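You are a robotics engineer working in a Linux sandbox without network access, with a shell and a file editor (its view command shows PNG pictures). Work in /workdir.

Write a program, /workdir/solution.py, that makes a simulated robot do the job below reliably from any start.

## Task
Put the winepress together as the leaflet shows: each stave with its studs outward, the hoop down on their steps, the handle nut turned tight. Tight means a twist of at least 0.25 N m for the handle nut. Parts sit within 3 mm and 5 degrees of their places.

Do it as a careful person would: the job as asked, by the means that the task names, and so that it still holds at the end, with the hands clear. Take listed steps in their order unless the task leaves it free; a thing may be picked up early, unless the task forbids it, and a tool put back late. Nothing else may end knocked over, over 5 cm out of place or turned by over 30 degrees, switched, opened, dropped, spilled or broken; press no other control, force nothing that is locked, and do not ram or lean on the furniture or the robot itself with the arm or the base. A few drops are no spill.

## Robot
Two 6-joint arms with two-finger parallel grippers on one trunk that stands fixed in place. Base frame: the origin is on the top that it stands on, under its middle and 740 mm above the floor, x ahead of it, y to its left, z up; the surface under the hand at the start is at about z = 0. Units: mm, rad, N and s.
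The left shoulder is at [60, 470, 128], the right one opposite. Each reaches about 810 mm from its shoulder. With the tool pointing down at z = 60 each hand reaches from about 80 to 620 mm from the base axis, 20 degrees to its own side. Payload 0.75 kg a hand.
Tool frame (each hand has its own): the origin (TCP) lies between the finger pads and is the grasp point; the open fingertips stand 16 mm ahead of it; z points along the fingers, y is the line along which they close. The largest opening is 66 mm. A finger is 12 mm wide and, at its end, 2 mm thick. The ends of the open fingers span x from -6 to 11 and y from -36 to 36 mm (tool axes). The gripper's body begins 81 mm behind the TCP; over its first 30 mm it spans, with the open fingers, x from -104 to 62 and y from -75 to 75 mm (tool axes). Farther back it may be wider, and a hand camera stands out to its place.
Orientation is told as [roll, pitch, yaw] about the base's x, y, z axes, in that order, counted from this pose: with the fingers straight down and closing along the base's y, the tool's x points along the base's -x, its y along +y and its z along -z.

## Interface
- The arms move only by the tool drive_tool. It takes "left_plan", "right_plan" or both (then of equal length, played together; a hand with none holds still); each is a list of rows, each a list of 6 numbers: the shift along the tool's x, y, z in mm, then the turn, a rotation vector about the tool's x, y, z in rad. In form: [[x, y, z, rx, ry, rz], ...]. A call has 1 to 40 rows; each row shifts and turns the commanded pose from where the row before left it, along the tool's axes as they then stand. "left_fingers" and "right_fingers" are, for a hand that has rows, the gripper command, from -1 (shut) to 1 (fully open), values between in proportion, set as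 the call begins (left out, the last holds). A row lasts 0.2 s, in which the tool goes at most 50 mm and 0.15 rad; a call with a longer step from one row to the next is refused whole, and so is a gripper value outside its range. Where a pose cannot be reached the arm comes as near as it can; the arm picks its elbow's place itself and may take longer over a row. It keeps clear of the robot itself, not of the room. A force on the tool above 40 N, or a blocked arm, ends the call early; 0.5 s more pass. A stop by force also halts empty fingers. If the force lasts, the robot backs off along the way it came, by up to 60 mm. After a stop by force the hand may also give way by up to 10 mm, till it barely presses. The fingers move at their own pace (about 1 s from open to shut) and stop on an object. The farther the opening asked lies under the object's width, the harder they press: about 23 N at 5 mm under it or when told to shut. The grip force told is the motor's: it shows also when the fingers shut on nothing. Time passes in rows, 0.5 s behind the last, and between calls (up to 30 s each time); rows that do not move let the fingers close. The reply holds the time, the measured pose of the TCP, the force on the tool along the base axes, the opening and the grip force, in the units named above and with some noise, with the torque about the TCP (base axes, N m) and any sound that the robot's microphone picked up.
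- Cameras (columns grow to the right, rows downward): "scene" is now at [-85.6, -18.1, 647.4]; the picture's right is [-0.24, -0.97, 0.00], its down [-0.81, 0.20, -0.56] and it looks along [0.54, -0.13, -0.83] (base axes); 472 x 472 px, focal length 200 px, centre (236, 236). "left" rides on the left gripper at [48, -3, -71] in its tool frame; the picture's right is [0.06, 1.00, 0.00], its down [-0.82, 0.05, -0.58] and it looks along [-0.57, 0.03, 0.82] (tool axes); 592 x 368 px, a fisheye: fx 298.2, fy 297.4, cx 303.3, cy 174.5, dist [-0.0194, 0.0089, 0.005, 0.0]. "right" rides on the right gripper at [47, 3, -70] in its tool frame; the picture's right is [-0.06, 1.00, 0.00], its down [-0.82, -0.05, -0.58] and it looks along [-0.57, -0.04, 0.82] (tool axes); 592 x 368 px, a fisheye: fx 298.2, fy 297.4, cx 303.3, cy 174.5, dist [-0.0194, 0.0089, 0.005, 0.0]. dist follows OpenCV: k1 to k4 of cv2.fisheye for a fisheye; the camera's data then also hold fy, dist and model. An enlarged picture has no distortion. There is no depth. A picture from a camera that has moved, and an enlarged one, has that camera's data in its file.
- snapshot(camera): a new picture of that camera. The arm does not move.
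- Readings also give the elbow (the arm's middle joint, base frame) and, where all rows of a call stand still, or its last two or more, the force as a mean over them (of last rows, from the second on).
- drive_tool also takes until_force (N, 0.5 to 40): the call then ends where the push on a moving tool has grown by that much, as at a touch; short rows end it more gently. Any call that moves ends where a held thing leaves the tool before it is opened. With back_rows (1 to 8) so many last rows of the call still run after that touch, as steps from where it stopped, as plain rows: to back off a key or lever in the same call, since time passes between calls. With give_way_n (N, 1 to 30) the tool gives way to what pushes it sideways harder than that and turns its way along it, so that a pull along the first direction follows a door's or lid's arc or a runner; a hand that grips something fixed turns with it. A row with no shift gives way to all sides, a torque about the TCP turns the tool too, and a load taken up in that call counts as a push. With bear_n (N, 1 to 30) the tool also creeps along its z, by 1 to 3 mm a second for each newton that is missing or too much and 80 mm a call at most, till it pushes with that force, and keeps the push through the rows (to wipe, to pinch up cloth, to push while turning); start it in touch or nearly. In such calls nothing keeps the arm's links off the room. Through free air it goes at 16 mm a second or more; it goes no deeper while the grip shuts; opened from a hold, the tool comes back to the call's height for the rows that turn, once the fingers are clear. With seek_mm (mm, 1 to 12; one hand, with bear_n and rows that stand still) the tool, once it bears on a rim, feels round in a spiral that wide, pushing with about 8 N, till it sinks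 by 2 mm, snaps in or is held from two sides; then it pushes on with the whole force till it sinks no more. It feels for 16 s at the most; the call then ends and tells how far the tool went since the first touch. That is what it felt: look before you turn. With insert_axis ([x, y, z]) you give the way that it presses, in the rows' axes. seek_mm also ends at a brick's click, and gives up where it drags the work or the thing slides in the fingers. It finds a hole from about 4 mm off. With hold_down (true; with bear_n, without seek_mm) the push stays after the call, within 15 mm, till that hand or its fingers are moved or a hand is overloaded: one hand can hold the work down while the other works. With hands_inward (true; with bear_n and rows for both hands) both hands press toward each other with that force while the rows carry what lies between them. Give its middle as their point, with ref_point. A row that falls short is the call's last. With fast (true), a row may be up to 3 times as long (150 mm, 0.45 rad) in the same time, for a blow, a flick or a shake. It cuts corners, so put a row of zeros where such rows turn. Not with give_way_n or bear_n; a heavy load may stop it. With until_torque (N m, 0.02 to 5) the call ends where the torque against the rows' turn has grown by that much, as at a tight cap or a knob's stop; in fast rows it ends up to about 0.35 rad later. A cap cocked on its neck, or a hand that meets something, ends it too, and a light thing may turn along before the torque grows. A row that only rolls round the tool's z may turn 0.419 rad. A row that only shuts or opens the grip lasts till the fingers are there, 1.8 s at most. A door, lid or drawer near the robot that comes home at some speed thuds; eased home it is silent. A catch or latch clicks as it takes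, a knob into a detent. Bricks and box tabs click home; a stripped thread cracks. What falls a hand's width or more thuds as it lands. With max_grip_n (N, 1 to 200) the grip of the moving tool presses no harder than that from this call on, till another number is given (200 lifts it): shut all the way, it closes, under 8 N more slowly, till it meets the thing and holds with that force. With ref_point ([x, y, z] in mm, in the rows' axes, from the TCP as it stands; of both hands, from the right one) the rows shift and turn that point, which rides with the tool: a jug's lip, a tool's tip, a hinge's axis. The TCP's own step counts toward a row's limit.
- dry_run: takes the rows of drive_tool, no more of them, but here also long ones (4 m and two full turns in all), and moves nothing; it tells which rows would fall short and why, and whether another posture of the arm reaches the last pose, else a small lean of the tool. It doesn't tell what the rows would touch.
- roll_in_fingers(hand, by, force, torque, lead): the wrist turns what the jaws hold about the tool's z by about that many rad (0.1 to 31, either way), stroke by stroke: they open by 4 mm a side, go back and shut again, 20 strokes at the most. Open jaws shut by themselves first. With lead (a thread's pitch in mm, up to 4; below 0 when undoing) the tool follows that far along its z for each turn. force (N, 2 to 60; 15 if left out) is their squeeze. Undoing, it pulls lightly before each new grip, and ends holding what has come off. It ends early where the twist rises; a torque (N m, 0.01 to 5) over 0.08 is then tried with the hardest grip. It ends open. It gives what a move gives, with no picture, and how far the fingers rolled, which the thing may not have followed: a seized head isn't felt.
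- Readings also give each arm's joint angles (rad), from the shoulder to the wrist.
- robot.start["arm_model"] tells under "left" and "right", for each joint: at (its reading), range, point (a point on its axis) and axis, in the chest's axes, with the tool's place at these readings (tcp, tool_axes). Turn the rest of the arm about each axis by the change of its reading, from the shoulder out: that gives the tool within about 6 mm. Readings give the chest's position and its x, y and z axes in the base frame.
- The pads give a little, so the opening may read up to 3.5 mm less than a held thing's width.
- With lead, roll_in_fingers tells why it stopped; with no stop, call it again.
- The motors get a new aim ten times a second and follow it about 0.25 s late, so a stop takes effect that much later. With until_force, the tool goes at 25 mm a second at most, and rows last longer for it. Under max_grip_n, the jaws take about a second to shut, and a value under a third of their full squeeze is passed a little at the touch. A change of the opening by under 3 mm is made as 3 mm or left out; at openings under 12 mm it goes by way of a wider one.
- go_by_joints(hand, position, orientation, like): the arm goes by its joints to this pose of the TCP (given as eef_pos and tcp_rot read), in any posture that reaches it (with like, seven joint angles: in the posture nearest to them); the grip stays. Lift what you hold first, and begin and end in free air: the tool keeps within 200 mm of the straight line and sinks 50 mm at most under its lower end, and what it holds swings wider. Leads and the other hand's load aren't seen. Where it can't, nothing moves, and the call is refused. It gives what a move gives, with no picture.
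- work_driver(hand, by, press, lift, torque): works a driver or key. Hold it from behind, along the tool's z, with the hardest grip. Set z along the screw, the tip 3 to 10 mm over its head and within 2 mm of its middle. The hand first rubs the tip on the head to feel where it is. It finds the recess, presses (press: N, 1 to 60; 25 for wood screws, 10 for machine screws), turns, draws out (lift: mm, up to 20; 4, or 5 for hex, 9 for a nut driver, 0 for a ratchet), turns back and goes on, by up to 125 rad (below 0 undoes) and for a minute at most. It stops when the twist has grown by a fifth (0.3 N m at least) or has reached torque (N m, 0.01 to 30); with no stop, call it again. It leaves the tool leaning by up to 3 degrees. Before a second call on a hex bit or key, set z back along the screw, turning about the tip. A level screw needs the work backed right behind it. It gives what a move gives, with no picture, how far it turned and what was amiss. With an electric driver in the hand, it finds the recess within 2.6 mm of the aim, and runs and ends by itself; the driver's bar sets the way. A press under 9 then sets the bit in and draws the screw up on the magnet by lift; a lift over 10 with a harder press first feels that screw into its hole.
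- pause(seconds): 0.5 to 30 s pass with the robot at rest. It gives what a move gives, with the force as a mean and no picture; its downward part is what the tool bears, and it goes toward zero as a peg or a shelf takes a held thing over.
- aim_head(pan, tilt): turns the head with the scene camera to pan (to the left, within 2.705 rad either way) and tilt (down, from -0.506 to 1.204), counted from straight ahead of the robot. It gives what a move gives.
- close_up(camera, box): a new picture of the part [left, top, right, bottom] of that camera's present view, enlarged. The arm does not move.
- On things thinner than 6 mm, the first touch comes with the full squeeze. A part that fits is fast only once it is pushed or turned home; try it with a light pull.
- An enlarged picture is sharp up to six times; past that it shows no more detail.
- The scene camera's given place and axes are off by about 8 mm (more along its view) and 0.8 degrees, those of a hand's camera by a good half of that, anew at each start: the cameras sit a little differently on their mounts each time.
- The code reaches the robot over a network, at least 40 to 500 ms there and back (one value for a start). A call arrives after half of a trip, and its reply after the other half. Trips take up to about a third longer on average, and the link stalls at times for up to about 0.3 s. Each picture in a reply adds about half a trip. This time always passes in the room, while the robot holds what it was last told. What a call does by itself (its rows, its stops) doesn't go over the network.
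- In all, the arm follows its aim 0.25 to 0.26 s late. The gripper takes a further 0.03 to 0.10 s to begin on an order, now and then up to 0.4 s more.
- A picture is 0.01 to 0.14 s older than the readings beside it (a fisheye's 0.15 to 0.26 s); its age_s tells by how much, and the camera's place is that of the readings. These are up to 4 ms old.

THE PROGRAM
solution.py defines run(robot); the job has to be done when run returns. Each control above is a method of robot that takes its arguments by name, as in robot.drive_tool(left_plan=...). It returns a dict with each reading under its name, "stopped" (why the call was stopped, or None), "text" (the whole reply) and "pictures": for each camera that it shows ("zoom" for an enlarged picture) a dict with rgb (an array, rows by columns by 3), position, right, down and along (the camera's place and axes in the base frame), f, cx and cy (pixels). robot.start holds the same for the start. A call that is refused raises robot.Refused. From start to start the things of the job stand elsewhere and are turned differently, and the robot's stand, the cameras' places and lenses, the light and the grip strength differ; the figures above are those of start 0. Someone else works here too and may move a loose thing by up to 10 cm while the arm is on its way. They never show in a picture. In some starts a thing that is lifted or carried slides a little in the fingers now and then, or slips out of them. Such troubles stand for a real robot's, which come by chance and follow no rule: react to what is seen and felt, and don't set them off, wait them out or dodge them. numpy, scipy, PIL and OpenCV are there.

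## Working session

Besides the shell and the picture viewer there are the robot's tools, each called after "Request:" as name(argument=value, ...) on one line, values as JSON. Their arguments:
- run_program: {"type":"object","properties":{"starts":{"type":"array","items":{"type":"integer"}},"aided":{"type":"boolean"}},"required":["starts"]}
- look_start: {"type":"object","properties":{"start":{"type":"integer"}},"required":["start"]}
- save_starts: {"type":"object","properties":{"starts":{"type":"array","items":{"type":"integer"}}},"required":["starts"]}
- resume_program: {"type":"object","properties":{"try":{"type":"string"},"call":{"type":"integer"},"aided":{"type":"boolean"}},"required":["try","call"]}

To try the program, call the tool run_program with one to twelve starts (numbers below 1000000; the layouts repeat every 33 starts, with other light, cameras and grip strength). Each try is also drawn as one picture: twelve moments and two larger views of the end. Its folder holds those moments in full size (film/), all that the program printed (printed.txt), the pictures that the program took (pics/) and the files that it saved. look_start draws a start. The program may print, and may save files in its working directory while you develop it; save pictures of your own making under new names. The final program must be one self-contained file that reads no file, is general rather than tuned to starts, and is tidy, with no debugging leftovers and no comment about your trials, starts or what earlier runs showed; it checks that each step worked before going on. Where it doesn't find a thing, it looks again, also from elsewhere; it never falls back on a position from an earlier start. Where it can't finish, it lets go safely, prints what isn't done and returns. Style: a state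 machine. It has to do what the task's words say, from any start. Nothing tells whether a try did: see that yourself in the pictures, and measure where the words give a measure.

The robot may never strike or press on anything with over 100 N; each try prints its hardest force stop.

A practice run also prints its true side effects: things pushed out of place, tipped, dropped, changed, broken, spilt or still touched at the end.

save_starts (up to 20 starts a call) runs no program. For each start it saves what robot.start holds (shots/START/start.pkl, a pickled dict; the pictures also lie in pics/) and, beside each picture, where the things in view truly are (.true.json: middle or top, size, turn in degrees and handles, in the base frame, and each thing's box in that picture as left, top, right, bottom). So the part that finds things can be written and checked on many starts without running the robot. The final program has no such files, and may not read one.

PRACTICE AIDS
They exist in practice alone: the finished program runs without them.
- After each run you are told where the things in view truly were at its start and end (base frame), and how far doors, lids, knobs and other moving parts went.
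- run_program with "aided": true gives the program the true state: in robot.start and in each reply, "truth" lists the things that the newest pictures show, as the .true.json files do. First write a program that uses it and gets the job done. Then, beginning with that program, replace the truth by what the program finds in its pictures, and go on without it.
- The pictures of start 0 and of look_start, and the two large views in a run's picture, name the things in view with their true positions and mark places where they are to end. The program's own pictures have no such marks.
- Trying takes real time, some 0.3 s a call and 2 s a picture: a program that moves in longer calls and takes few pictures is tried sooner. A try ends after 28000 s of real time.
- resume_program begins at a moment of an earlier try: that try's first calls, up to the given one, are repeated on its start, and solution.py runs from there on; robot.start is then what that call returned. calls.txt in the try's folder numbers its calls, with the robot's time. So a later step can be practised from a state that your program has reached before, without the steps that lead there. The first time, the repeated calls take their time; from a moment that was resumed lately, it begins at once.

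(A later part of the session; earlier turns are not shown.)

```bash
    """Finds how a part that was just let go has come to rest."""
    views = [arm.look(part.points, 15.0), room.scene_view(part.points, 20.0)]
    fit = surest_fit(sights_of(views, [part], room.things(part), part.pose[:3, 3]), IN_PLACE, LET_GO, MISSES)
    note("check", fit, fit.x)
    if fit.support < 0.5:
        raise Setback(f"the {part.kind.name} is not where it was left")
    part.pose = fit.pose


class Errand:
    """One part's way, in one hand, from where it rests to another place.

    The load is the part in the tool's frame while it is held, and the goal is where the arm finds that it has to go.
    """

    def __init__(self, room, part, take, leave):
        self.room, self.part, self.take, self.leave = room, part, take, leave
        self.arm, self.hold, self.name = take.arm, take.hold, part.kind.name
        self.load, self.goal = None, leave.frame

    @property
    def held(self):
        return self.load.at(self.arm.tool @ self.load.pose)

    def tool_for(self, frame):
        return frame @ inverse(self.load.pose)

    def height_over(self, frame):
        return self.held.pose[2, 3] - frame[2, 3]

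    def is_feasible(self):
        """Whether there is a clear way for the part, and the robot will let the hand take it."""
        arm, take, leave = self.arm, self.take, self.leave
        space = self.room.space(arm, self.hold.width, self.part.at(self.hold.pose), [self.part])
        if space.route(take.posture(take.place.stroke), leave.posture(leave.place.stroke)) is None:
            return False
        self.room.park(self.room.other(arm))
        nearer = shifted(self.hold.tool_for(take.frame), 5.0 * unit(arm.base.middle - self.part.middle))
        corners = self.room.space(arm, self.hold.opening).route(arm.angles, arm.posture(backed_off(nearer)))
        return corners is not None and arm.is_allowed(corners + [arm.posture(nearer), take.posture(take.place.stroke)])

    def approach(self):
        """Brings the open fingers over the part, and finds it anew with the hand's camera."""
        arm, part = self.arm, self.part
        part.pose = self.take.frame
        arm.set_fingers(self.hold.opening)
        self.room.space(arm, self.hold.opening).go(arm.posture(backed_off(self.hold.tool_for(part.pose))))
        for _ in range(3):
            expected = part.pose
            self.sight_part()
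            if turn_of(part.pose, expected) > 0.6:
                raise Setback(f"the {self.name} is another way round")
            arm.glide(backed_off(self.hold.tool_for(part.pose)))
            if length(part.pose[:3, 3] - expected[:3, 3]) < 10:
                return
        raise Setback(f"the {self.name} does not stay put")

    def sight_part(self):
        part, group = self.part, self.room.group_of(self.part)
        others, view = self.room.things(*group), self.arm.look(part.points, 40.0)
        guesses = [moved(group, shifted(part.pose, [x, y, 0])) for x in (-9, 0, 9) for y in (-9, 0, 9)]
        found = moved(group, best_fit([view], guesses, AT_REST, 10.0, others).pose)
        if part.kind is STAVE:
            _, found = fit_facing([view], found, AT_REST, others)
        fit = fit_things([view], found[:1], NEARLY_THERE, 3.0, others + found[1:])
        note("seen", fit, difference(fit.pose, part.pose, part.shape.middle), round(fit.merit, 2))
        if fit.support < 0.5:
            raise Setback(f"the {self.name} is not where it was")
        for thing, place in zip(group[1:], found[1:]):
            thing.pose = levelled(place.pose, thing.pose[2, 3])
        part.pose = fit.pose

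    def grasp(self):
        arm, tool = self.arm, self.hold.tool_for(self.part.pose)
        arm.glide(backed_off(tool, 7.0))
        arm.settle(tool, tolerance=1.3, tries=3)
        width = arm.set_fingers(0.0)
        note("grasp", None, difference(arm.tool, tool, FINGERTIP), width)
        if not -4.5 < width - self.hold.width < 2.0:
            raise Setback(f"the fingers did not close on the {self.name}")
        self.load = self.part.at(inverse(arm.tool) @ self.part.pose)
        self.load.pose[1, 3] = self.hold.pose[1, 3]
        self.room.forget(self.part)
        arm.glide(raised(arm.tool, self.take.place.stroke), 10.0)

    def holds_on(self):
        return self.load is not None and self.arm.opening > max(self.hold.width - 4.5, 1.5)

    def examine(self, drift=None):
        """Finds how the part sits in the fingers.

        Near the press the scene camera helps. The drift is how far the arm finds the press from where that camera
        does, with its spread; the spread left after the pictures of the part is taken up in the goal.
        """
        if not self.holds_on():
            raise Setback(f"the {self.name} has slipped out of the fingers")
        room, guess = self.room, self.load.pose
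        near, tool = self.arm.look(self.held.points, 15.0), self.arm.tool
        sights = [Sight(near, self.part.shape, lambda x: tool @ nudged(guess, x, FINGERTIP), room.things() + near.robot_parts)]
        shift, spread = drift or (np.zeros(3), np.full(3, 0.01))
        if drift:
            far = room.scene_view(self.held.points, 15.0)
            sights.append(Sight(far, self.part.shape, lambda x: shifted(sights[0].placing(x), -shift - x[6:]),
                                room.things() + far.robot_parts))
        fit = surest_fit(sights, np.r_[HELD_FAST, spread], np.r_[IN_HAND, spread], [slide + (0, 0, 0) for slide in SLIDES])
        note("held", fit, fit.x[:6], fit.x[6:], [len(sight.hits) for sight in sights])
        if fit.support < 0.45:
            raise Setback(f"the {self.name} is not to be seen in the hand")
        self.load.pose, self.goal = inverse(tool) @ fit.pose, shifted(self.leave.frame, shift + fit.x[6:])

    def carry(self):
        self.examine()
        above = self.tool_for(raised(self.leave.frame, self.leave.place.stroke))
        self.room.space(self.arm, self.hold.width, self.load).go(self.arm.posture(above))

    def sight_drift(self):
        """How far from its known place the hand's camera finds the part's seat, and how sure that is."""
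        point = self.leave.frame[:3, 3]
        if self.part.kind is STAVE:
            view = self.arm.look([point], 60.0)
            fit = fit_things([view], [self.room.pan], NEARLY_THERE, 3.0, self.room.fitted + [self.held], point)
            note("goal", fit, fit.x)
            if fit.support > 0.6:
                return fit.x[:3], np.sqrt(np.diag(fit.covariance)[:3]) + 0.2
        return np.zeros(3), np.full(3, 1.0)

    def push_down(self, frame, start, end, pace):
        tools = [self.tool_for(raised(frame, height)) for height in (start, end)]
        note("hover", None, difference(inverse(frame) @ self.held.pose, np.eye(4)))
        self.arm.follow(self.arm.line(*tools, pace), touching=True)
        note("push", None, difference(inverse(frame) @ self.held.pose, np.eye(4)), round(end, 1), self.arm.reading("contact_force"))
        return self.height_over(frame)

    def lower(self):
        """Takes the part straight down to its place. Where it stands on an edge instead, it tries a little aside."""
        depth, end = self.leave.place.depth, self.leave.slide - (0.0 if self.leave.slide else PUSH)
        entry = max(depth - 8.0, end)
        for aside in PROBES:
            self.examine(self.sight_drift() if depth else None)
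            frame = shifted(self.goal, aside)
            self.arm.glide(self.tool_for(raised(frame, depth + 11.0)), 8.0)
            self.arm.glide(self.tool_for(raised(frame, depth + 5.0)), 3.0)
            height = self.push_down(frame, depth + 4.0, entry, 2.0)
            if height < depth - 3.0 and entry > end:
                height = self.push_down(frame, entry, end, 8.0)
            if height < self.leave.slide + 3.0 and self.holds_on():
                self.goal = frame
                return
            self.arm.glide(self.tool_for(raised(frame, depth + 14.0)), 8.0, touching=True)
        raise Setback(f"the {self.name} does not go in")

    def thread(self):
        """Turns the nut on to its thread under a light push, and tries it with a light pull."""
        arm, turn = self.arm, self.leave.place.turn
        frames = [raised(screwed(self.goal, part * turn), -PUSH) for part in eased(turn / 0.1)]
        arm.follow([arm.posture(self.tool_for(frame)) for frame in frames], touching=True)
        tool = arm.tool
        arm.glide(raised(tool, 7.0), 3.0, touching=True)
        note("pull", None, difference(arm.tool, tool, FINGERTIP), self.height_over(self.goal), arm.reading("contact_force"))
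        if arm.tool[2, 3] - tool[2, 3] > 4.0:
            raise Setback("the handle nut has not taken the thread")
        arm.glide(tool, 3.0, touching=True)

    def release(self):
        self.part.pose = screwed(self.leave.frame, self.leave.place.turn)
        self.room.loose.append(self.part)
        self.let_go()

    def let_go(self):
        """Opens the fingers and draws them back."""
        arm, self.load = self.arm, None
        arm.set_fingers(max(self.hold.opening, arm.opening))
        arm.glide(backed_off(arm.tool), touching=True)

    def draw_out(self):
        """Lifts the part straight up, clear of any socket or spindle."""
        rise = self.leave.place.stroke - self.height_over(self.leave.frame)
        self.arm.glide(raised(self.arm.tool, float(np.clip(rise, 10.0, self.leave.place.stroke))), 8.0, touching=True)

    def turn_aside(self):
        """Makes for a free spot on the table instead."""
        mover = Mover(self.room, self.part)
        stops = [stop for rest in mover.rests([self.arm]) for stop in mover.stops(rest, [(self.arm, self.hold)]).values()]
        self.leave = min(stops, key=lambda stop: stop.cost, default=self.leave)


def nudge_hoop(room, hoop, seat):
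    """Pushes the hoop, which has some play on the staves, to the middle of its seat with the shut fingers."""
    outward = bearing_of(hoop.pose[:3, 3] - seat[:3, 3])
    mover = Mover(room, hoop)
    place = Place([standing(seat[:3, 3], outward + turn) for turn in (-0.2, 0.0, 0.2)])
    for stop in sorted(mover.stops(place, mover.ways(HOOP_NUDGES)).values(), key=lambda stop: stop.cost)[:1]:
        arm, tool = stop.arm, stop.hold.tool_for(stop.frame)
        beside = shifted(tool, 8.0 * stop.frame[:3, 0])
        room.park(room.other(arm))
        arm.set_fingers(0.0)
        room.space(arm, 0.0).go(arm.posture(backed_off(beside, 30.0)))
        arm.glide(beside, 8.0)
        arm.glide(shifted(tool, 4.0 * stop.frame[:3, 0]), 2.0)
        arm.glide(tool, 1.0, touching=True)
        note("nudge", None, difference(arm.tool, tool, FINGERTIP), round(outward, 2), stop.cost)
        arm.glide(beside, 4.0, touching=True)
        arm.glide(backed_off(beside, 30.0), touching=True)
        check_rest(room, arm, hoop)


EOF
cat > src/70_nut.py <<'EOF'
# ---------------------------------------------------------------- tightening the nut

FORK_OPENING, FORK_PLAY = 54.0, 1.0
HANDLE_LEVEL = 30.0
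ON_SPINDLE = (0.5, 0.5, 3.0, 0.005, 0.005, 1.0)
ROLL_LIMIT = 2.6
TWIST = 0.55
MOST_STROKES = 22


class Fork:
    """Screws the nut down. The open fingers straddle its handle, and the wrist rolls it on by half turns.

    The fingers come from straight above, or lean from the shoulder's side as little as the arm's reach allows.
    """

    def __init__(self, room, nut, level):
        self.room, self.nut, self.level = room, nut, level
        self.arm = min(room.arms, key=lambda arm: length(arm.chain.shoulder - nut.middle))
        self.strokes, self.friction = 0, 0.0
        for self.lean in np.arange(0.0, 0.45, 0.04):
            angles = self.arm.chain.solve(self.tool(0.0, lifted=True))
            if angles is not None and angles[2] - self.arm.chain.crook > 0.5:
                break

    @property
    def height(self):
        return self.nut.pose[2, 3] - self.level

    @property
    def twist(self):
        return float(self.arm.reading("wrist_torque") @ -self.arm.tool[:3, 2]) - self.friction

    def tool(self, yaw, lifted):
        """The tool's pose with the fingers to either side of a handle at this yaw, or just clear above it."""
        middle = self.nut.pose[:3, 3] + HANDLE_LEVEL * UP
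        along = leaning(bearing_of(middle - self.arm.chain.shoulder), self.lean)[:, 2]
        across = unit(np.cross(along, heading(yaw)))
        depth = -17.0 - 28.0 * math.tan(self.lean) if lifted else 7.0 + 20.0 * math.tan(self.lean)
        return pose(middle + (depth - FINGERTIP[2]) * along, np.c_[np.cross(across, along), across, along])

    def sight(self):
        """Finds how high the nut is and how its handle stands."""
        nut = self.nut
        views = [self.arm.look(nut.points, 15.0), self.room.scene_view(nut.points, 20.0)]
        starts = [(0, 0, z, 0, 0, yaw) for z in (-2, 2) for yaw in np.arange(-1.5, 1.6, 0.3)]
        sights = sights_of(views, [nut], self.room.things(nut), nut.pose[:3, 3])
        fit = surest_fit(sights, ON_SPINDLE, ON_SPINDLE, starts)
        note("nut", fit, fit.x, self.height + fit.x[2])
        if fit.support < 0.5:
            raise Setback("the handle nut is not to be seen on the spindle")
        nut.pose = standing(np.r_[self.room.pan.pose[:2, 3], fit.pose[2, 3]], yaw_of(fit.pose))

    def wound_back(self, lifted):
        """The joint angles that put the fork over the handle, with the wrist rolled back."""
        postures = [self.arm.posture(self.tool(yaw_of(self.nut.pose) + turn, lifted)) for turn in (0, math.pi)]
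        return min(postures, key=lambda angles: abs(angles[5] + ROLL_LIMIT / 2))

    def hover(self):
        arm, angles = self.arm, self.wound_back(lifted=True)
        if abs(arm.opening - FORK_OPENING) > 3:
            arm.set_fingers(FORK_OPENING)
        if length(arm.tool[:3, 3] - arm.chain.forward(angles)[:3, 3]) > 10:
            self.room.park(self.room.other(arm))
            self.room.space(arm, FORK_OPENING).go(angles)
        elif abs(arm.angles[5] - angles[5]) > 0.1:
            arm.travel([angles])

    def roll(self, end, step, **options):
        angles = self.arm.angles
        rolls = np.linspace(angles[5], end, 2 + int(abs(end - angles[5]) / step))[1:]
        return self.arm.follow([np.r_[angles[:5], roll] for roll in rolls], touching=True, **options)

    def stroke(self):
        """Turns the nut on as far as the wrist goes, and tells whether it came to a stop on the way."""
        arm, self.strokes = self.arm, self.strokes + 1
        self.hover()
        if self.strokes % 4 == 1:
            self.sight()
            self.hover()
        arm.glide(arm.chain.forward(self.wound_back(lifted=False)), 10.0)
        start = arm.angles[5]
        self.roll(start + FORK_PLAY / 2, 0.14)
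        self.friction += self.twist
        stopped = self.roll(ROLL_LIMIT, 0.14 if self.height > 2 * PITCH else 0.1, until_torque=0.25)
        self.nut.pose = screwed(self.nut.pose, max(arm.angles[5] - start - FORK_PLAY, 0.0))
        note("stroke", None, None, round(self.lean, 2), round(self.height, 1), round(self.friction, 2), round(self.twist, 2), stopped)
        return stopped is not None

    def pull_tight(self):
        """Rolls on in small steps, and tells whether the twist has reached its mark twice running."""
        arm, start, reached = self.arm, self.arm.angles[5], 0
        for _ in range(20):
            if reached == 2 or arm.angles[5] > ROLL_LIMIT + 0.25:
                break
            arm.drive([arm.command @ standing([0, 0, 0], 0.03)] * 3)
            reached = reached + 1 if self.twist > TWIST else 0
            note("twist", None, None, round(arm.angles[5] - start, 3), round(self.twist, 2))
        self.nut.pose = screwed(self.nut.pose, arm.angles[5] - start)
        return reached == 2

    def withdraw(self):
        """Eases the fingers off the handle and lifts them clear."""
        arm = self.arm
        self.roll(arm.angles[5] - FORK_PLAY / 2, 0.14)
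        arm.glide(pose(self.tool(0.0, lifted=True)[:3, 3], arm.tool[:3, :3]), 10.0, touching=True)


EOF
cat > src/80_job.py <<'EOF'
# ---------------------------------------------------------------- the job

MOST_ATTEMPTS = 14
STARTING_TURN = 1.0
HOOP_PLAY = 1.7


class Seat:
    """Where a part belongs, in the pan's frame, and the height of what it has to be lowered into or over."""

    def __init__(self, kind, frame, top, most_slide=0.0, turn=0.0):
        self.kind, self.frame, self.depth, self.most_slide, self.turn = kind, frame, top - frame[2, 3], most_slide, turn

    def place(self, pan):
        frame = pan.pose @ self.frame
        return Place([frame] if self.kind is STAVE else turned_every_way(frame), self.depth, self.most_slide, self.turn)

    def guesses(self, pan):
        """The poses in which a part may sit here, or be stuck on its way down."""
        yaws = np.arange(0.0, math.pi, 0.35) if self.kind is NUT else (0.0, math.pi)[:1 + (self.kind is STAVE)]
        return [pan.pose @ self.frame @ standing(rise * UP, yaw) for rise in np.arange(0.0, self.depth, 10.0) for yaw in yaws]

    def misfit(self, part, pan):
        """How far a part is beside this seat, over it and turned from it."""
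        frame = inverse(pan.pose @ self.frame) @ part.pose
        return length(frame[:2, 3]), frame[2, 3], turn_of(frame, np.eye(4)) if self.kind is STAVE else tilt_of(frame)

    def is_filled_by(self, part, pan):
        aside, above, turn = self.misfit(part, pan)
        return aside < 5.0 and -5.0 < above < 3.0 and turn < 4 * DEGREE


def leaflet_order():
    stack = (DISC, PLATE, SPACER, SPACER, WASHER)
    levels = FLOOR + np.cumsum([0.0] + [kind.height for kind in stack])
    on_spindle = [Seat(kind, pose(level * UP), SPINDLE_TOP, 52.0) for kind, level in zip(stack, levels)]
    staves = [Seat(STAVE, SOCKETS[index], SOCKET_TOP) for index in (4, 5, 3, 6, 2, 7, 1, 8, 0, 9)]
    hoop = Seat(HOOP, pose((FLOOR + STAVE_STEP) * UP), FLOOR + STAVE_LENGTH, 20.0)
    nut = Seat(NUT, pose((levels[-1] + THREAD_START) * UP), SPINDLE_TOP, turn=STARTING_TURN)
    return on_spindle[:4] + staves + [hoop] + on_spindle[4:] + [nut]


class State(Enum):
    WAKE = auto()
    CALIBRATE = auto()
    SURVEY = auto()
    SEARCH = auto()
    CHOOSE = auto()
    APPROACH = auto()
    GRASP = auto()
    CARRY = auto()
    LOWER = auto()
    THREAD = auto()
    RELEASE = auto()
    CHECK = auto()
    CENTRE = auto()
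    TURN = auto()
    TIGHTEN = auto()
    RECOVER = auto()
    FINISH = auto()
    DONE = auto()


class Job:
    """The state machine. Each state has a method of its name that returns the next state.

    Seats holds what is still to be fitted, in order. Errands and setbacks are counted for the seat in hand.
    """

    def __init__(self, robot):
        self.room, self.state, self.seats = Room(robot), State.WAKE, leaflet_order()
        self.troubles = (Setback, robot.Refused)
        self.errand, self.fork, self.calibrated, self.tight = None, None, False, False
        self.errands, self.setbacks, self.nudges = [], 0, 0

    def step(self):
        try:
            self.state = getattr(self, self.state.name.lower())()
        except self.troubles as trouble:
            print(f"{self.state.name.lower()}: {trouble}")
            self.setbacks += 1
            self.state = State.RECOVER if self.setbacks + len(self.errands) < MOST_ATTEMPTS else State.FINISH

    def wake(self):
        for arm in self.room.arms:
            arm.travel([arm.home])
        self.room.head.aim(0.2 * math.sin(2.0 * self.setbacks), HEAD_TILT)
        self.room.find_pan()
        self.room.survey()
        return State.CALIBRATE

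    def calibrate(self):
        calibration = Calibration(self.room)
        for arm in self.room.arms:
            calibration.calibrate(arm)
            self.room.park(arm)
        self.room.align_head()
        self.calibrated = True
        return State.SURVEY

    def survey(self):
        room = self.room
        if self.seats and self.errands:
            room.find_among(self.seats[0].kind, [self.seats[0].guesses(room.pan)], ON_PRESS, room.scene_view)
        room.survey()
        return State.SEARCH if self.seats and room.missing(self.seats[0].kind) else State.CHOOSE

    def search(self):
        """Looks with the hands' cameras at the seat, behind the press and the rack, and then all over the table."""
        room, seat = self.room, self.seats[0]
        room.search(seat.kind, (room.pan.pose @ seat.frame)[:3, 3], [seat.guesses(room.pan)])
        behind = [(thing.middle + 140.0 * unit(thing.middle - room.head.eye[:3, 3])) * [1, 1, 0]
                  for thing in (room.pan, room.rack) if thing]
        for point in behind + [np.array([x, y, 0.0]) for y in (450, 150, -150, -450) for x in (220, 520)]:
            if room.missing(seat.kind):
                room.search(seat.kind, point, [])
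        return State.CHOOSE

    def choose(self):
        if not self.seats:
            return State.TURN
        room, seat = self.room, self.seats[0]
        parts = [part for part in room.loose if part.kind is seat.kind]
        for part in parts:
            if seat.is_filled_by(part, room.pan):
                return self.accept(part)
        if not parts:
            raise Setback(f"no {seat.kind.name} is in sight")
        if self.setbacks + len(self.errands) >= MOST_ATTEMPTS:
            return State.FINISH
        self.errand = self.plan([part for part in parts if part not in room.racked] or parts, seat.place(room.pan))
        self.errands.append(self.errand)
        note("plan", None, None, describe(self))
        return State.APPROACH

    def plan(self, parts, target):
        """The easiest errand for one of some parts. A hold that was tried before for this seat counts as harder."""
        parts = sorted(parts, key=lambda part: -length(part.middle - self.room.arms[1].chain.shoulder))
        tried = Counter((errand.arm, errand.hold) for errand in self.errands)
        plans = [(cost + 8.0 * rank + 10.0 * tried[take.arm, take.hold], Errand(self.room, part, take, leave))
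                 for rank, part in enumerate(dict.fromkeys((parts[0], parts[-1])))
                 for cost, take, leave in Mover(self.room, part).choices(target)]
        for _, errand in sorted(plans, key=lambda plan: plan[0])[:16]:
            if errand.is_feasible():
                return errand
        raise Setback(f"no arm can take the {parts[0].kind.name} to its place")

    def accept(self, part):
        """Counts a part as fitted and goes on to the next seat, once the hoop is centred."""
        room, seat = self.room, self.seats[0]
        if seat.kind is HOOP and seat.misfit(part, room.pan)[0] > HOOP_PLAY and self.nudges < 3:
            return State.CENTRE
        room.forget(part)
        room.fitted.append(part)
        if seat.kind is NUT:
            self.fork = Fork(room, part, seat.frame[2, 3] - THREAD_START)
        self.seats, self.errands, self.setbacks = self.seats[1:], [], 0
        return State.CHOOSE

    def approach(self):
        self.errand.approach()
        return State.GRASP

    def grasp(self):
        self.errand.grasp()
        return State.CARRY

    def carry(self):
        self.errand.carry()
        return State.LOWER

    def lower(self):
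        self.errand.lower()
        return State.THREAD if self.errand.leave.place.turn else State.RELEASE

    def thread(self):
        self.errand.thread()
        return State.RELEASE

    def release(self):
        self.errand.release()
        return State.CHECK

    def check(self):
        errand = self.errand
        check_rest(self.room, errand.arm, errand.part)
        if errand.leave.place.depth and not self.seats[0].is_filled_by(errand.part, self.room.pan):
            raise Setback(f"the {errand.name} does not sit right")
        self.errand = None
        return State.CHOOSE

    def centre(self):
        self.nudges += 1
        hoop = next(part for part in self.room.loose if part.kind is HOOP)
        nudge_hoop(self.room, hoop, self.room.pan.pose @ self.seats[0].frame)
        return State.CHOOSE

    def turn(self):
        if self.fork.strokes == MOST_STROKES:
            return State.FINISH
        if self.fork.stroke():
            return State.TIGHTEN
        self.fork.withdraw()
        return State.TURN

    def tighten(self):
        reached = self.fork.pull_tight()
        self.fork.withdraw()
        self.fork.sight()
        self.tight = reached and self.fork.height < 2.0
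        return State.FINISH if self.tight else State.TURN

    def recover(self):
        """Tries again with a part that is still held, or clears the hands away and takes stock."""
        errand = self.errand
        if errand and errand.holds_on() and self.setbacks < MOST_ATTEMPTS // 2:
            if self.setbacks % 2 == 0:
                errand.turn_aside()
            errand.draw_out()
            return State.CARRY
        if errand:
            self.errand = None
            self.room.forget(errand.part)
            errand.let_go()
        for arm in self.room.arms:
            self.room.park(arm)
        return State.SURVEY if self.calibrated else State.WAKE

    def finish(self):
        """Sets down what is still held, takes the hands away, and tells what is not done."""
        errand, steps = self.errand, []
        if errand and errand.holds_on():
            steps += [errand.draw_out, errand.turn_aside, errand.carry, errand.lower]
        steps += [errand.let_go] if errand else []
        for step in steps + [partial(self.room.park, arm) for arm in self.room.arms]:
            try:
                step()
            except self.troubles as trouble:
                print(f"finish: {trouble}")
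        undone = [f"{count} x {name} not fitted" for name, count in Counter(seat.kind.name for seat in self.seats).items()]
        undone += [] if self.tight else ["the handle nut not tight"]
        print("Not done: " + ", ".join(undone) if undone else "The winepress is together and its nut is tight.")
        return State.DONE


def run(robot):
    job = Job(robot)
    while job.state is not State.DONE:
        job.step()
EOF
sed -i 's/^from functools import lru_cache/from functools import lru_cache, partial/' src/00_head.py
python - <<'EOF'
exec(open('/workdir/dev/ed.py').read())
sub('/workdir/dev/dbg.py','''("" if e.leave.place is job.target else''','''("" if e.leave.place.depth else''')
sub('/workdir/dev/dbg.py',"    R={id(robot):'ROBOT'}\n","    R={id(robot):'ROBOT',id(robot.Refused):'robot.Refused'}\n")
sub('/workdir/dev/dbg.py',"else eval(p,globals())","else eval(p,globals(),{'robot':robot})")
sub('/workdir/dev/dbg.py',"    for m in State:","""    for n,H in (('HOLDS',HOLDS),('RIGHTING_HOLDS',RIGHTING_HOLDS)):
        for k,hs in H.items():
            for i,h in enumerate(hs): R[id(h)]=f'{n}[{N[id(k)]}][{i}]'
    for m in State:""")
sub('/workdir/dev/dbg.py',"'reach' in r.get('text','')","'out of reach' in r.get('text','') or 'fall short' in r.get('text','')")
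EOF
cat > tmp/x.py <<'EOF'
def UNTIL(job): return job.state is State.CALIBRATE or job.setbacks>1
EOF
dev/build.sh 99 dev/dbg.py tmp/x.py && python -c "
import time;t=time.time();exec(open('solution.py').read());print(time.time()-t,[round(float(inverse(h.pose)[0,3]),1) for h in HOOP_NUDGES])"; python -m pyflakes solution.py 2>/dev/null | head
```

```text
2400 solution.py
0.9958374500274658 [79.5, 79.3, 79.3, 79.4, 79.6, 80.0, 80.2, 80.8, 79.5, 79.3, 79.3, 79.4, 79.6, 80.0, 80.2, 80.8]
```

```bash
cd /workdir; ls; ls src dev tmp | head -100; wc -l src/*; cat tmp/x.py; cat dev/build.sh
```

```text
dev
old
pics
runs
shots
solution.py
src
start0
tmp
dev:
a9.py
a9b.py
a9c.py
a9d.py
a9e.py
a9f.py
build.sh
c1.py
c2.py
c2b.py
c3.py
c4.py
c5.py
c6.py
c7.py
calib.py
col.py
core.py
dbg.py
e1.py
e2.py
e3.py
e4.py
ed.py
hov.py
lg.sh
mock.py
mont.py
off.py
p1.py
p2.py
p3.py
p4.py
p5.py
p6.py
plib.py
plib2.py
res.sh
s1.py
s2.py
s3.py
s4.py
s5.py
s6.py
s7.py
shapes_g.py
stats.py
t_find.py
t_plan.py
t_r2.py
t_r3.py
t_r4.py
t_rack.py
t_reach.py

src:
00_head.py
10_geometry.py
20_shapes.py
25_parts.py
30_vision.py
35_finder.py
40_kinematics.py
45_robot.py
50_space.py
55_room.py
58_calibration.py
60_holds.py
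65_errand.py
70_nut.py
80_job.py

tmp:
a.py
a9.pkl
a9.txt
a9_2.png
a9_20.png
hand.png
m.png
m2.png
nut.png
resume
s00_left.png
s00_right.png
s00_scene.png
s01_left.png
s01_right.png
s01_scene.png
s02_left.png
s02_right.png
s02_scene.png
s03_left.png
s03_right.png
s03_scene.png
s04_left.png
s04_right.png
s04_scene.png
s05_left.png
    14 src/00_head.py
   117 src/10_geometry.py
   226 src/20_shapes.py
   163 src/25_parts.py
   208 src/30_vision.py
   162 src/35_finder.py
    52 src/40_kinematics.py
   267 src/45_robot.py
   126 src/50_space.py
   154 src/55_room.py
    97 src/58_calibration.py
   160 src/60_holds.py
   221 src/65_errand.py
   108 src/70_nut.py
   249 src/80_job.py
  2324 total
def UNTIL(job): return job.state is State.CALIBRATE or job.setbacks>1
#!/bin/bash
# usage: build.sh [upto] [extra files...]
cd /workdir; upto=${1:-99}; shift
: > solution.py
for f in src/*.py; do b=$(basename $f); [[ "${b:0:2}" > "$upto" ]] || cat $f >> solution.py; done
for f in "$@"; do cat $f >> solution.py; done
python -c "import ast;ast.parse(open('/workdir/solution.py').read())" && wc -l solution.py
```

```bash
cd /workdir; cat src/00_head.py src/10_geometry.py src/20_shapes.py
```

```text
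"""Puts the winepress together: disc, plate, spacers, staves, hoop, washer and handle nut."""

import itertools
import math
from collections import Counter
from enum import Enum, auto
from functools import lru_cache, partial

import cv2
import numpy as np
from scipy.optimize import least_squares
from scipy.spatial import ConvexHull
from scipy.spatial.transform import Rotation

# ---------------------------------------------------------------- poses

UP = np.array([0.0, 0.0, 1.0])
TOOL_DOWN = np.diag([-1.0, 1.0, -1.0])
DEGREE = math.pi / 180


def rot(vector):
    return cv2.Rodrigues(np.asarray(vector, float).reshape(3, 1))[0]


def rotvec(matrix):
    return Rotation.from_matrix(matrix[:3, :3]).as_rotvec()


def about_y(angle):
    cos, sin = math.cos(angle), math.sin(angle)
    return np.array([[cos, 0, sin], [0, 1, 0], [-sin, 0, cos]])


def about_z(angle):
    cos, sin = math.cos(angle), math.sin(angle)
    return np.array([[cos, -sin, 0], [sin, cos, 0], [0, 0, 1]])


def pose(position=(0.0, 0.0, 0.0), matrix=None):
    result = np.eye(4)
    result[:3, 3] = position
    if matrix is not None:
        result[:3, :3] = matrix
    return result


def standing(position, yaw=0.0):
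    return pose(position, about_z(yaw))


def inverse(frame):
    return np.linalg.inv(frame)


def apply(frame, points):
    return np.asarray(points, float) @ frame[:3, :3].T + frame[:3, 3]


def shifted(frame, shift):
    return pose(frame[:3, 3] + shift, frame[:3, :3])


def raised(frame, height):
    return shifted(frame, height * UP)


def nudged(frame, change, pivot=None):
    """A pose shifted by change[:3] and turned by change[3:6] about a point, all in the axes of the pose's parent."""
    pivot = frame[:3, 3] if pivot is None else pivot
    turn = rot(change[3:6])
    return pose(pivot + change[:3] + turn @ (frame[:3, 3] - pivot), turn @ frame[:3, :3])


def difference(frame, reference, point=(0.0, 0.0, 0.0)):
    """The shift of a point of a body, and the body's turn, from one pose to another."""
    return np.r_[apply(frame, point) - apply(reference, point), rotvec(frame[:3, :3] @ reference[:3, :3].T)]


def yaw_of(frame):
    return math.atan2(frame[1, 0], frame[0, 0])


def levelled(frame, height=0.0):
    return standing([frame[0, 3], frame[1, 3], height], yaw_of(frame))


def tilt_of(frame):
    return math.acos(np.clip(frame[2, 2], -1.0, 1.0))


def turn_of(first, second):
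    return math.acos(np.clip(((first[:3, :3] * second[:3, :3]).sum() - 1) / 2, -1.0, 1.0))


def wrap(angle, period=2 * math.pi):
    return (angle + period / 2) % period - period / 2


def unit(vector):
    vector = np.asarray(vector, float)
    return vector / np.maximum(np.linalg.norm(vector, axis=-1, keepdims=True), 1e-9)


def length(vector):
    return math.sqrt(np.dot(vector, vector))


def heading(angle):
    return np.array([math.cos(angle), math.sin(angle), 0.0])


def bearing_of(vector):
    return math.atan2(vector[1], vector[0])


def turn_between(first, second):
    """The shortest rotation that takes one direction into another."""
    axis = np.cross(first, second)
    return rot(unit(axis) * math.atan2(length(axis), float(np.dot(first, second))))


def leaning(yaw, lean):
    """The tool's axes when it faces yaw and its fingers lean forward; the camera is then on the low side."""
    return about_z(yaw) @ about_y(-lean) @ TOOL_DOWN


def corners_of(low, high):
    return np.array(list(itertools.product(*zip(low, high))), float)


# ---------------------------------------------------------------- shapes

PLAIN, LIT, RIDGE = range(3)
OUTLINE, CREASE, BRIGHT = range(3)
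ANY, RED, WOOD, BROWN, GOLD, STEEL, BLACK, WHITE = range(8)
EDGE_ON = 0.008


class Convex:
    """The convex solid round some corners."""

    def __init__(self, corners):
        corners = np.asarray(corners, float)
        hull = ConvexHull(corners)
        faces = np.unique(hull.equations.round(4), axis=0)
        self.normals, self.distances = faces[:, :3], -faces[:, 3]
        self.edges = []
        for face, neighbours in enumerate(hull.neighbors):
            for other in neighbours[neighbours > face]:
                first, second = hull.equations[[face, other], :3]
                if first @ second < 0.999:
                    start, end = corners[np.intersect1d(hull.simplices[face], hull.simplices[other])]
                    self.edges.append((start, end, first, second))

    def cloud(self, step):
        return np.concatenate([np.linspace(start, end, 2 + int(length(end - start) / step))
                               for start, end, _, _ in self.edges])

    def span(self, starts, rays, grow):
        """Where rays enter and leave the solid."""
        room = self.distances + grow - starts @ self.normals.T
        rate = rays @ self.normals.T
        rate = np.where(np.abs(rate) < 1e-9, 1e-9, rate)
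        reach = room / rate
        return np.where(rate < 0, reach, -np.inf).max(1), np.where(rate > 0, reach, np.inf).min(1)

    def distance(self, points):
        return (points @ self.normals.T - self.distances).max(1)


def box(low, high, frame=np.eye(4)):
    return Convex(apply(frame, corners_of(low, high)))


class Cylinder:
    """An upright cylinder."""

    def __init__(self, radius, low, high, centre=(0.0, 0.0)):
        self.radius, self.low, self.high, self.centre = radius, low, high, np.array(centre, float)

    def cloud(self, step):
        angles = np.linspace(0, 2 * math.pi, max(6, int(2 * math.pi * self.radius / step)), endpoint=False)
        ring = self.centre + self.radius * np.c_[np.cos(angles), np.sin(angles)]
        levels = 2 + int((self.high - self.low) / max(step, self.radius))
        return np.concatenate([np.c_[ring, np.full(len(ring), z)] for z in np.linspace(self.low, self.high, levels)])

    def span(self, starts, rays, grow):
        flat, way = starts[:, :2] - self.centre, rays[:, :2]
        square = (way ** 2).sum(1) + 1e-9
        nearest = -(flat * way).sum(1) / square
        inside = nearest ** 2 - ((flat ** 2).sum(1) - (self.radius + grow) ** 2) / square
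        half = np.where(inside > 0, np.sqrt(np.abs(inside)), -1e9)
        rise = np.where(np.abs(rays[:, 2]) < 1e-9, 1e-9, rays[:, 2])
        first, second = (self.low - grow - starts[:, 2]) / rise, (self.high + grow - starts[:, 2]) / rise
        return (np.maximum(nearest - half, np.minimum(first, second)),
                np.minimum(nearest + half, np.maximum(first, second)))

    def distance(self, points):
        aside = np.hypot(points[:, 0] - self.centre[0], points[:, 1] - self.centre[1]) - self.radius
        above = np.maximum(self.low - points[:, 2], points[:, 2] - self.high)
        return np.hypot(np.maximum(aside, 0), np.maximum(above, 0)) + np.minimum(np.maximum(aside, above), 0)


def shaft(radius):
    return Cylinder(radius, -1e4, 1e4) if radius else None


class Shape:
    """A rigid thing: the edges that a camera can see of it, and the solids, each perhaps hollow, that it fills.

    An edge sample is a point, its tangent, and for each of the two faces that meet there the face's normal and the
    direction into it. A LIT edge borders an upward face that outshines its surroundings; a RIDGE shows only where
    it is part of the outline. The bulk, if given, is a coarser set of solids to keep clear of.
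    """

    def __init__(self, solids=(), step=5.0):
        self.samples, self.barrels, self.solids = [np.zeros((0, 20))], [], [(solid, None) for solid in solids]
        self.bulk, self.step = None, step

    def finished(self):
        self.samples, self.bulk = np.concatenate(self.samples), self.bulk or self.solids
        self.cloud = np.unique(np.concatenate([solid.cloud(self.step) for solid, _ in self.bulk]).round(2), axis=0)
        self.middle = (self.cloud.min(0) + self.cloud.max(0)) / 2
        self.radius = float(np.linalg.norm(self.cloud - self.middle, axis=1).max())
        return self

    def edge(self, points, tangents, first, second, colour, mark=PLAIN):
        points = np.asarray(points, float)
        tangents, first, second = (unit(np.broadcast_to(v, points.shape)) for v in (tangents, first, second))
        into_first, into_second = np.cross(tangents, first), np.cross(tangents, second)
        into_first *= -np.sign((into_first * second).sum(1, keepdims=True))
        into_second *= -np.sign((into_second * first).sum(1, keepdims=True))
        marks = np.tile([colour, mark], (len(points), 1))
        self.samples.append(np.c_[points, tangents, first, second, into_first, into_second, marks])

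    def line(self, start, end, first, second, colour, step, mark=PLAIN):
        start, end = np.asarray(start, float), np.asarray(end, float)
        count = max(1, round(length(end - start) / step))
        parts = (np.arange(count)[:, None] + 1.0) / (count + 1.0)
        self.edge(start + parts * (end - start), end - start, first, second, colour, mark)

    def circle(self, radius, height, facing, outward, colour, count, mark=PLAIN, gap=0.0, centre=(0.0, 0.0)):
        angles = gap + (np.arange(count) + 0.5) / count * (2 * math.pi - 2 * gap)
        radial = np.c_[np.cos(angles), np.sin(angles), np.zeros(count)]
        points = radius * radial + [centre[0], centre[1], height]
        self.edge(points, np.cross(UP, radial), facing * UP, outward * radial, colour, mark)

    def barrel(self, radius, low, high, colour, count):
        self.barrels.append((radius, low + (np.arange(count) + 1.0) / (count + 1.0) * (high - low), colour))

    def tube(self, bore, radius, low, high, colour, count, foot=True):
        self.circle(radius, high, 1, 1, colour, count)
        if foot:
            self.circle(radius, low, -1, 1, colour, count)
        if high - low > 6:
            self.barrel(radius, low, high, colour, int((high - low) / 3))
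        self.solids.append((Cylinder(radius, low, high), shaft(bore)))

    def prism(self, profile, half, colour, step):
        """The edges of a counter-clockwise (x, z) profile drawn out along y; hollow corners are left out."""
        corners = np.array([[x, 0.0, z] for x, z in profile])
        sides = np.roll(corners, -1, 0) - corners
        normals = unit(np.cross([0.0, 1.0, 0.0], sides))
        across = np.array([0.0, half, 0.0])
        for k, corner in enumerate(corners):
            for end in (across, -across):
                self.line(corner + end, corner + sides[k] + end, normals[k], end, colour, step)
            if sides[k] @ normals[k - 1] < 0:
                self.line(corner - across, corner + across, normals[k - 1], normals[k], colour, step / 2)

    def block(self, solid, colour, step, mark=RIDGE):
        for start, end, first, second in solid.edges:
            self.line(start, end, first, second, colour, min(step, length(end - start) / 5), mark)
        self.solids.append((solid, None))

    def edges_from(self, eye):
        """All edge samples as seen from a point: place, tangent, own side, colour, kind, and which face the eye."""
        points, tangents, first, second, into_first, into_second = np.split(self.samples[:, :18], 6, axis=1)
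        colours, marks = self.samples[:, 18:].astype(int).T
        sight = unit(eye - points)
        facing_first, facing_second = (first * sight).sum(1), (second * sight).sum(1)
        crease = (facing_first > EDGE_ON) & (facing_second > EDGE_ON)
        take_first = np.where(crease, first[:, 2] >= second[:, 2], facing_first > EDGE_ON)
        own = np.where(take_first[:, None], into_first, into_second)
        kinds = np.where(crease, CREASE, OUTLINE)
        kinds[(marks == LIT) & take_first | crease & (np.abs(first[:, 2] - second[:, 2]) > 0.6)] = BRIGHT
        shown = np.maximum(facing_first, facing_second) > EDGE_ON
        shown &= ~crease | (np.minimum(facing_first, facing_second) > 0.06) & (marks != RIDGE)
        columns = [[points], [tangents], [own], [colours], [kinds], [shown]]
        for radius, heights, colour in self.barrels:
            far, count = max(length(eye[:2]), radius * 1.0001), len(heights)
            for side in (-1, 1):
                radial = heading(bearing_of(eye) + side * math.acos(radius / far))
                values = (radius * radial + heights[:, None] * UP, np.tile(UP, (count, 1)), np.tile(-radial, (count, 1)),
                          np.full(count, colour), np.full(count, OUTLINE), np.full(count, far > radius * 1.15))
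                for column, value in zip(columns, values):
                    column.append(value)
        return [np.concatenate(column) for column in columns]

    def hides(self, points, eye, grow):
        rays = eye - points
        nearest = 0.5 / np.linalg.norm(rays, axis=1)
        hidden = np.zeros(len(points), bool)
        for solid, hollow in self.solids:
            enter, leave = solid.span(points, rays, grow)
            enter, leave = np.maximum(enter, nearest), np.minimum(leave, 1.0)
            hit = enter < leave
            if hollow is not None and hit.any():
                hollow_enter, hollow_leave = hollow.span(points, rays, -grow)
                hit &= (enter < hollow_enter) | (leave > hollow_leave)
            hidden |= hit
        return hidden

    def distance(self, points):
        nearest = np.full(len(points), np.inf)
        for solid, hollow in self.bulk:
            away = solid.distance(points)
            nearest = np.minimum(nearest, away if hollow is None else np.maximum(away, -hollow.distance(points)))
        return nearest


class Thing:
    """A shape at a pose in the base frame."""

    def __init__(self, shape, frame, kind=None):
        self.shape, self.pose, self.kind = shape, frame, kind

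    @property
    def middle(self):
        return apply(self.pose, self.shape.middle)

    @property
    def points(self):
        return apply(self.pose, self.shape.cloud)

    @property
    def bottom(self):
        return float((self.shape.cloud @ self.pose[2, :3]).min() + self.pose[2, 3])

    def at(self, frame):
        return Thing(self.shape, frame, self.kind)

    def gap(self, other, enough):
        """The distance to another thing; anything beyond enough counts as enough."""
        if length(self.middle - other.middle) > self.shape.radius + other.shape.radius + enough:
            return enough
        between = inverse(other.pose) @ self.pose
        least = enough
        for points, shape in ((apply(between, self.shape.cloud), other.shape),
                              (apply(inverse(between), other.shape.cloud), self.shape)):
            points = points[((points - shape.middle) ** 2).sum(1) < (shape.radius + enough) ** 2]
            if len(points):
                least = min(least, float(shape.distance(points).min()))
        return least
```

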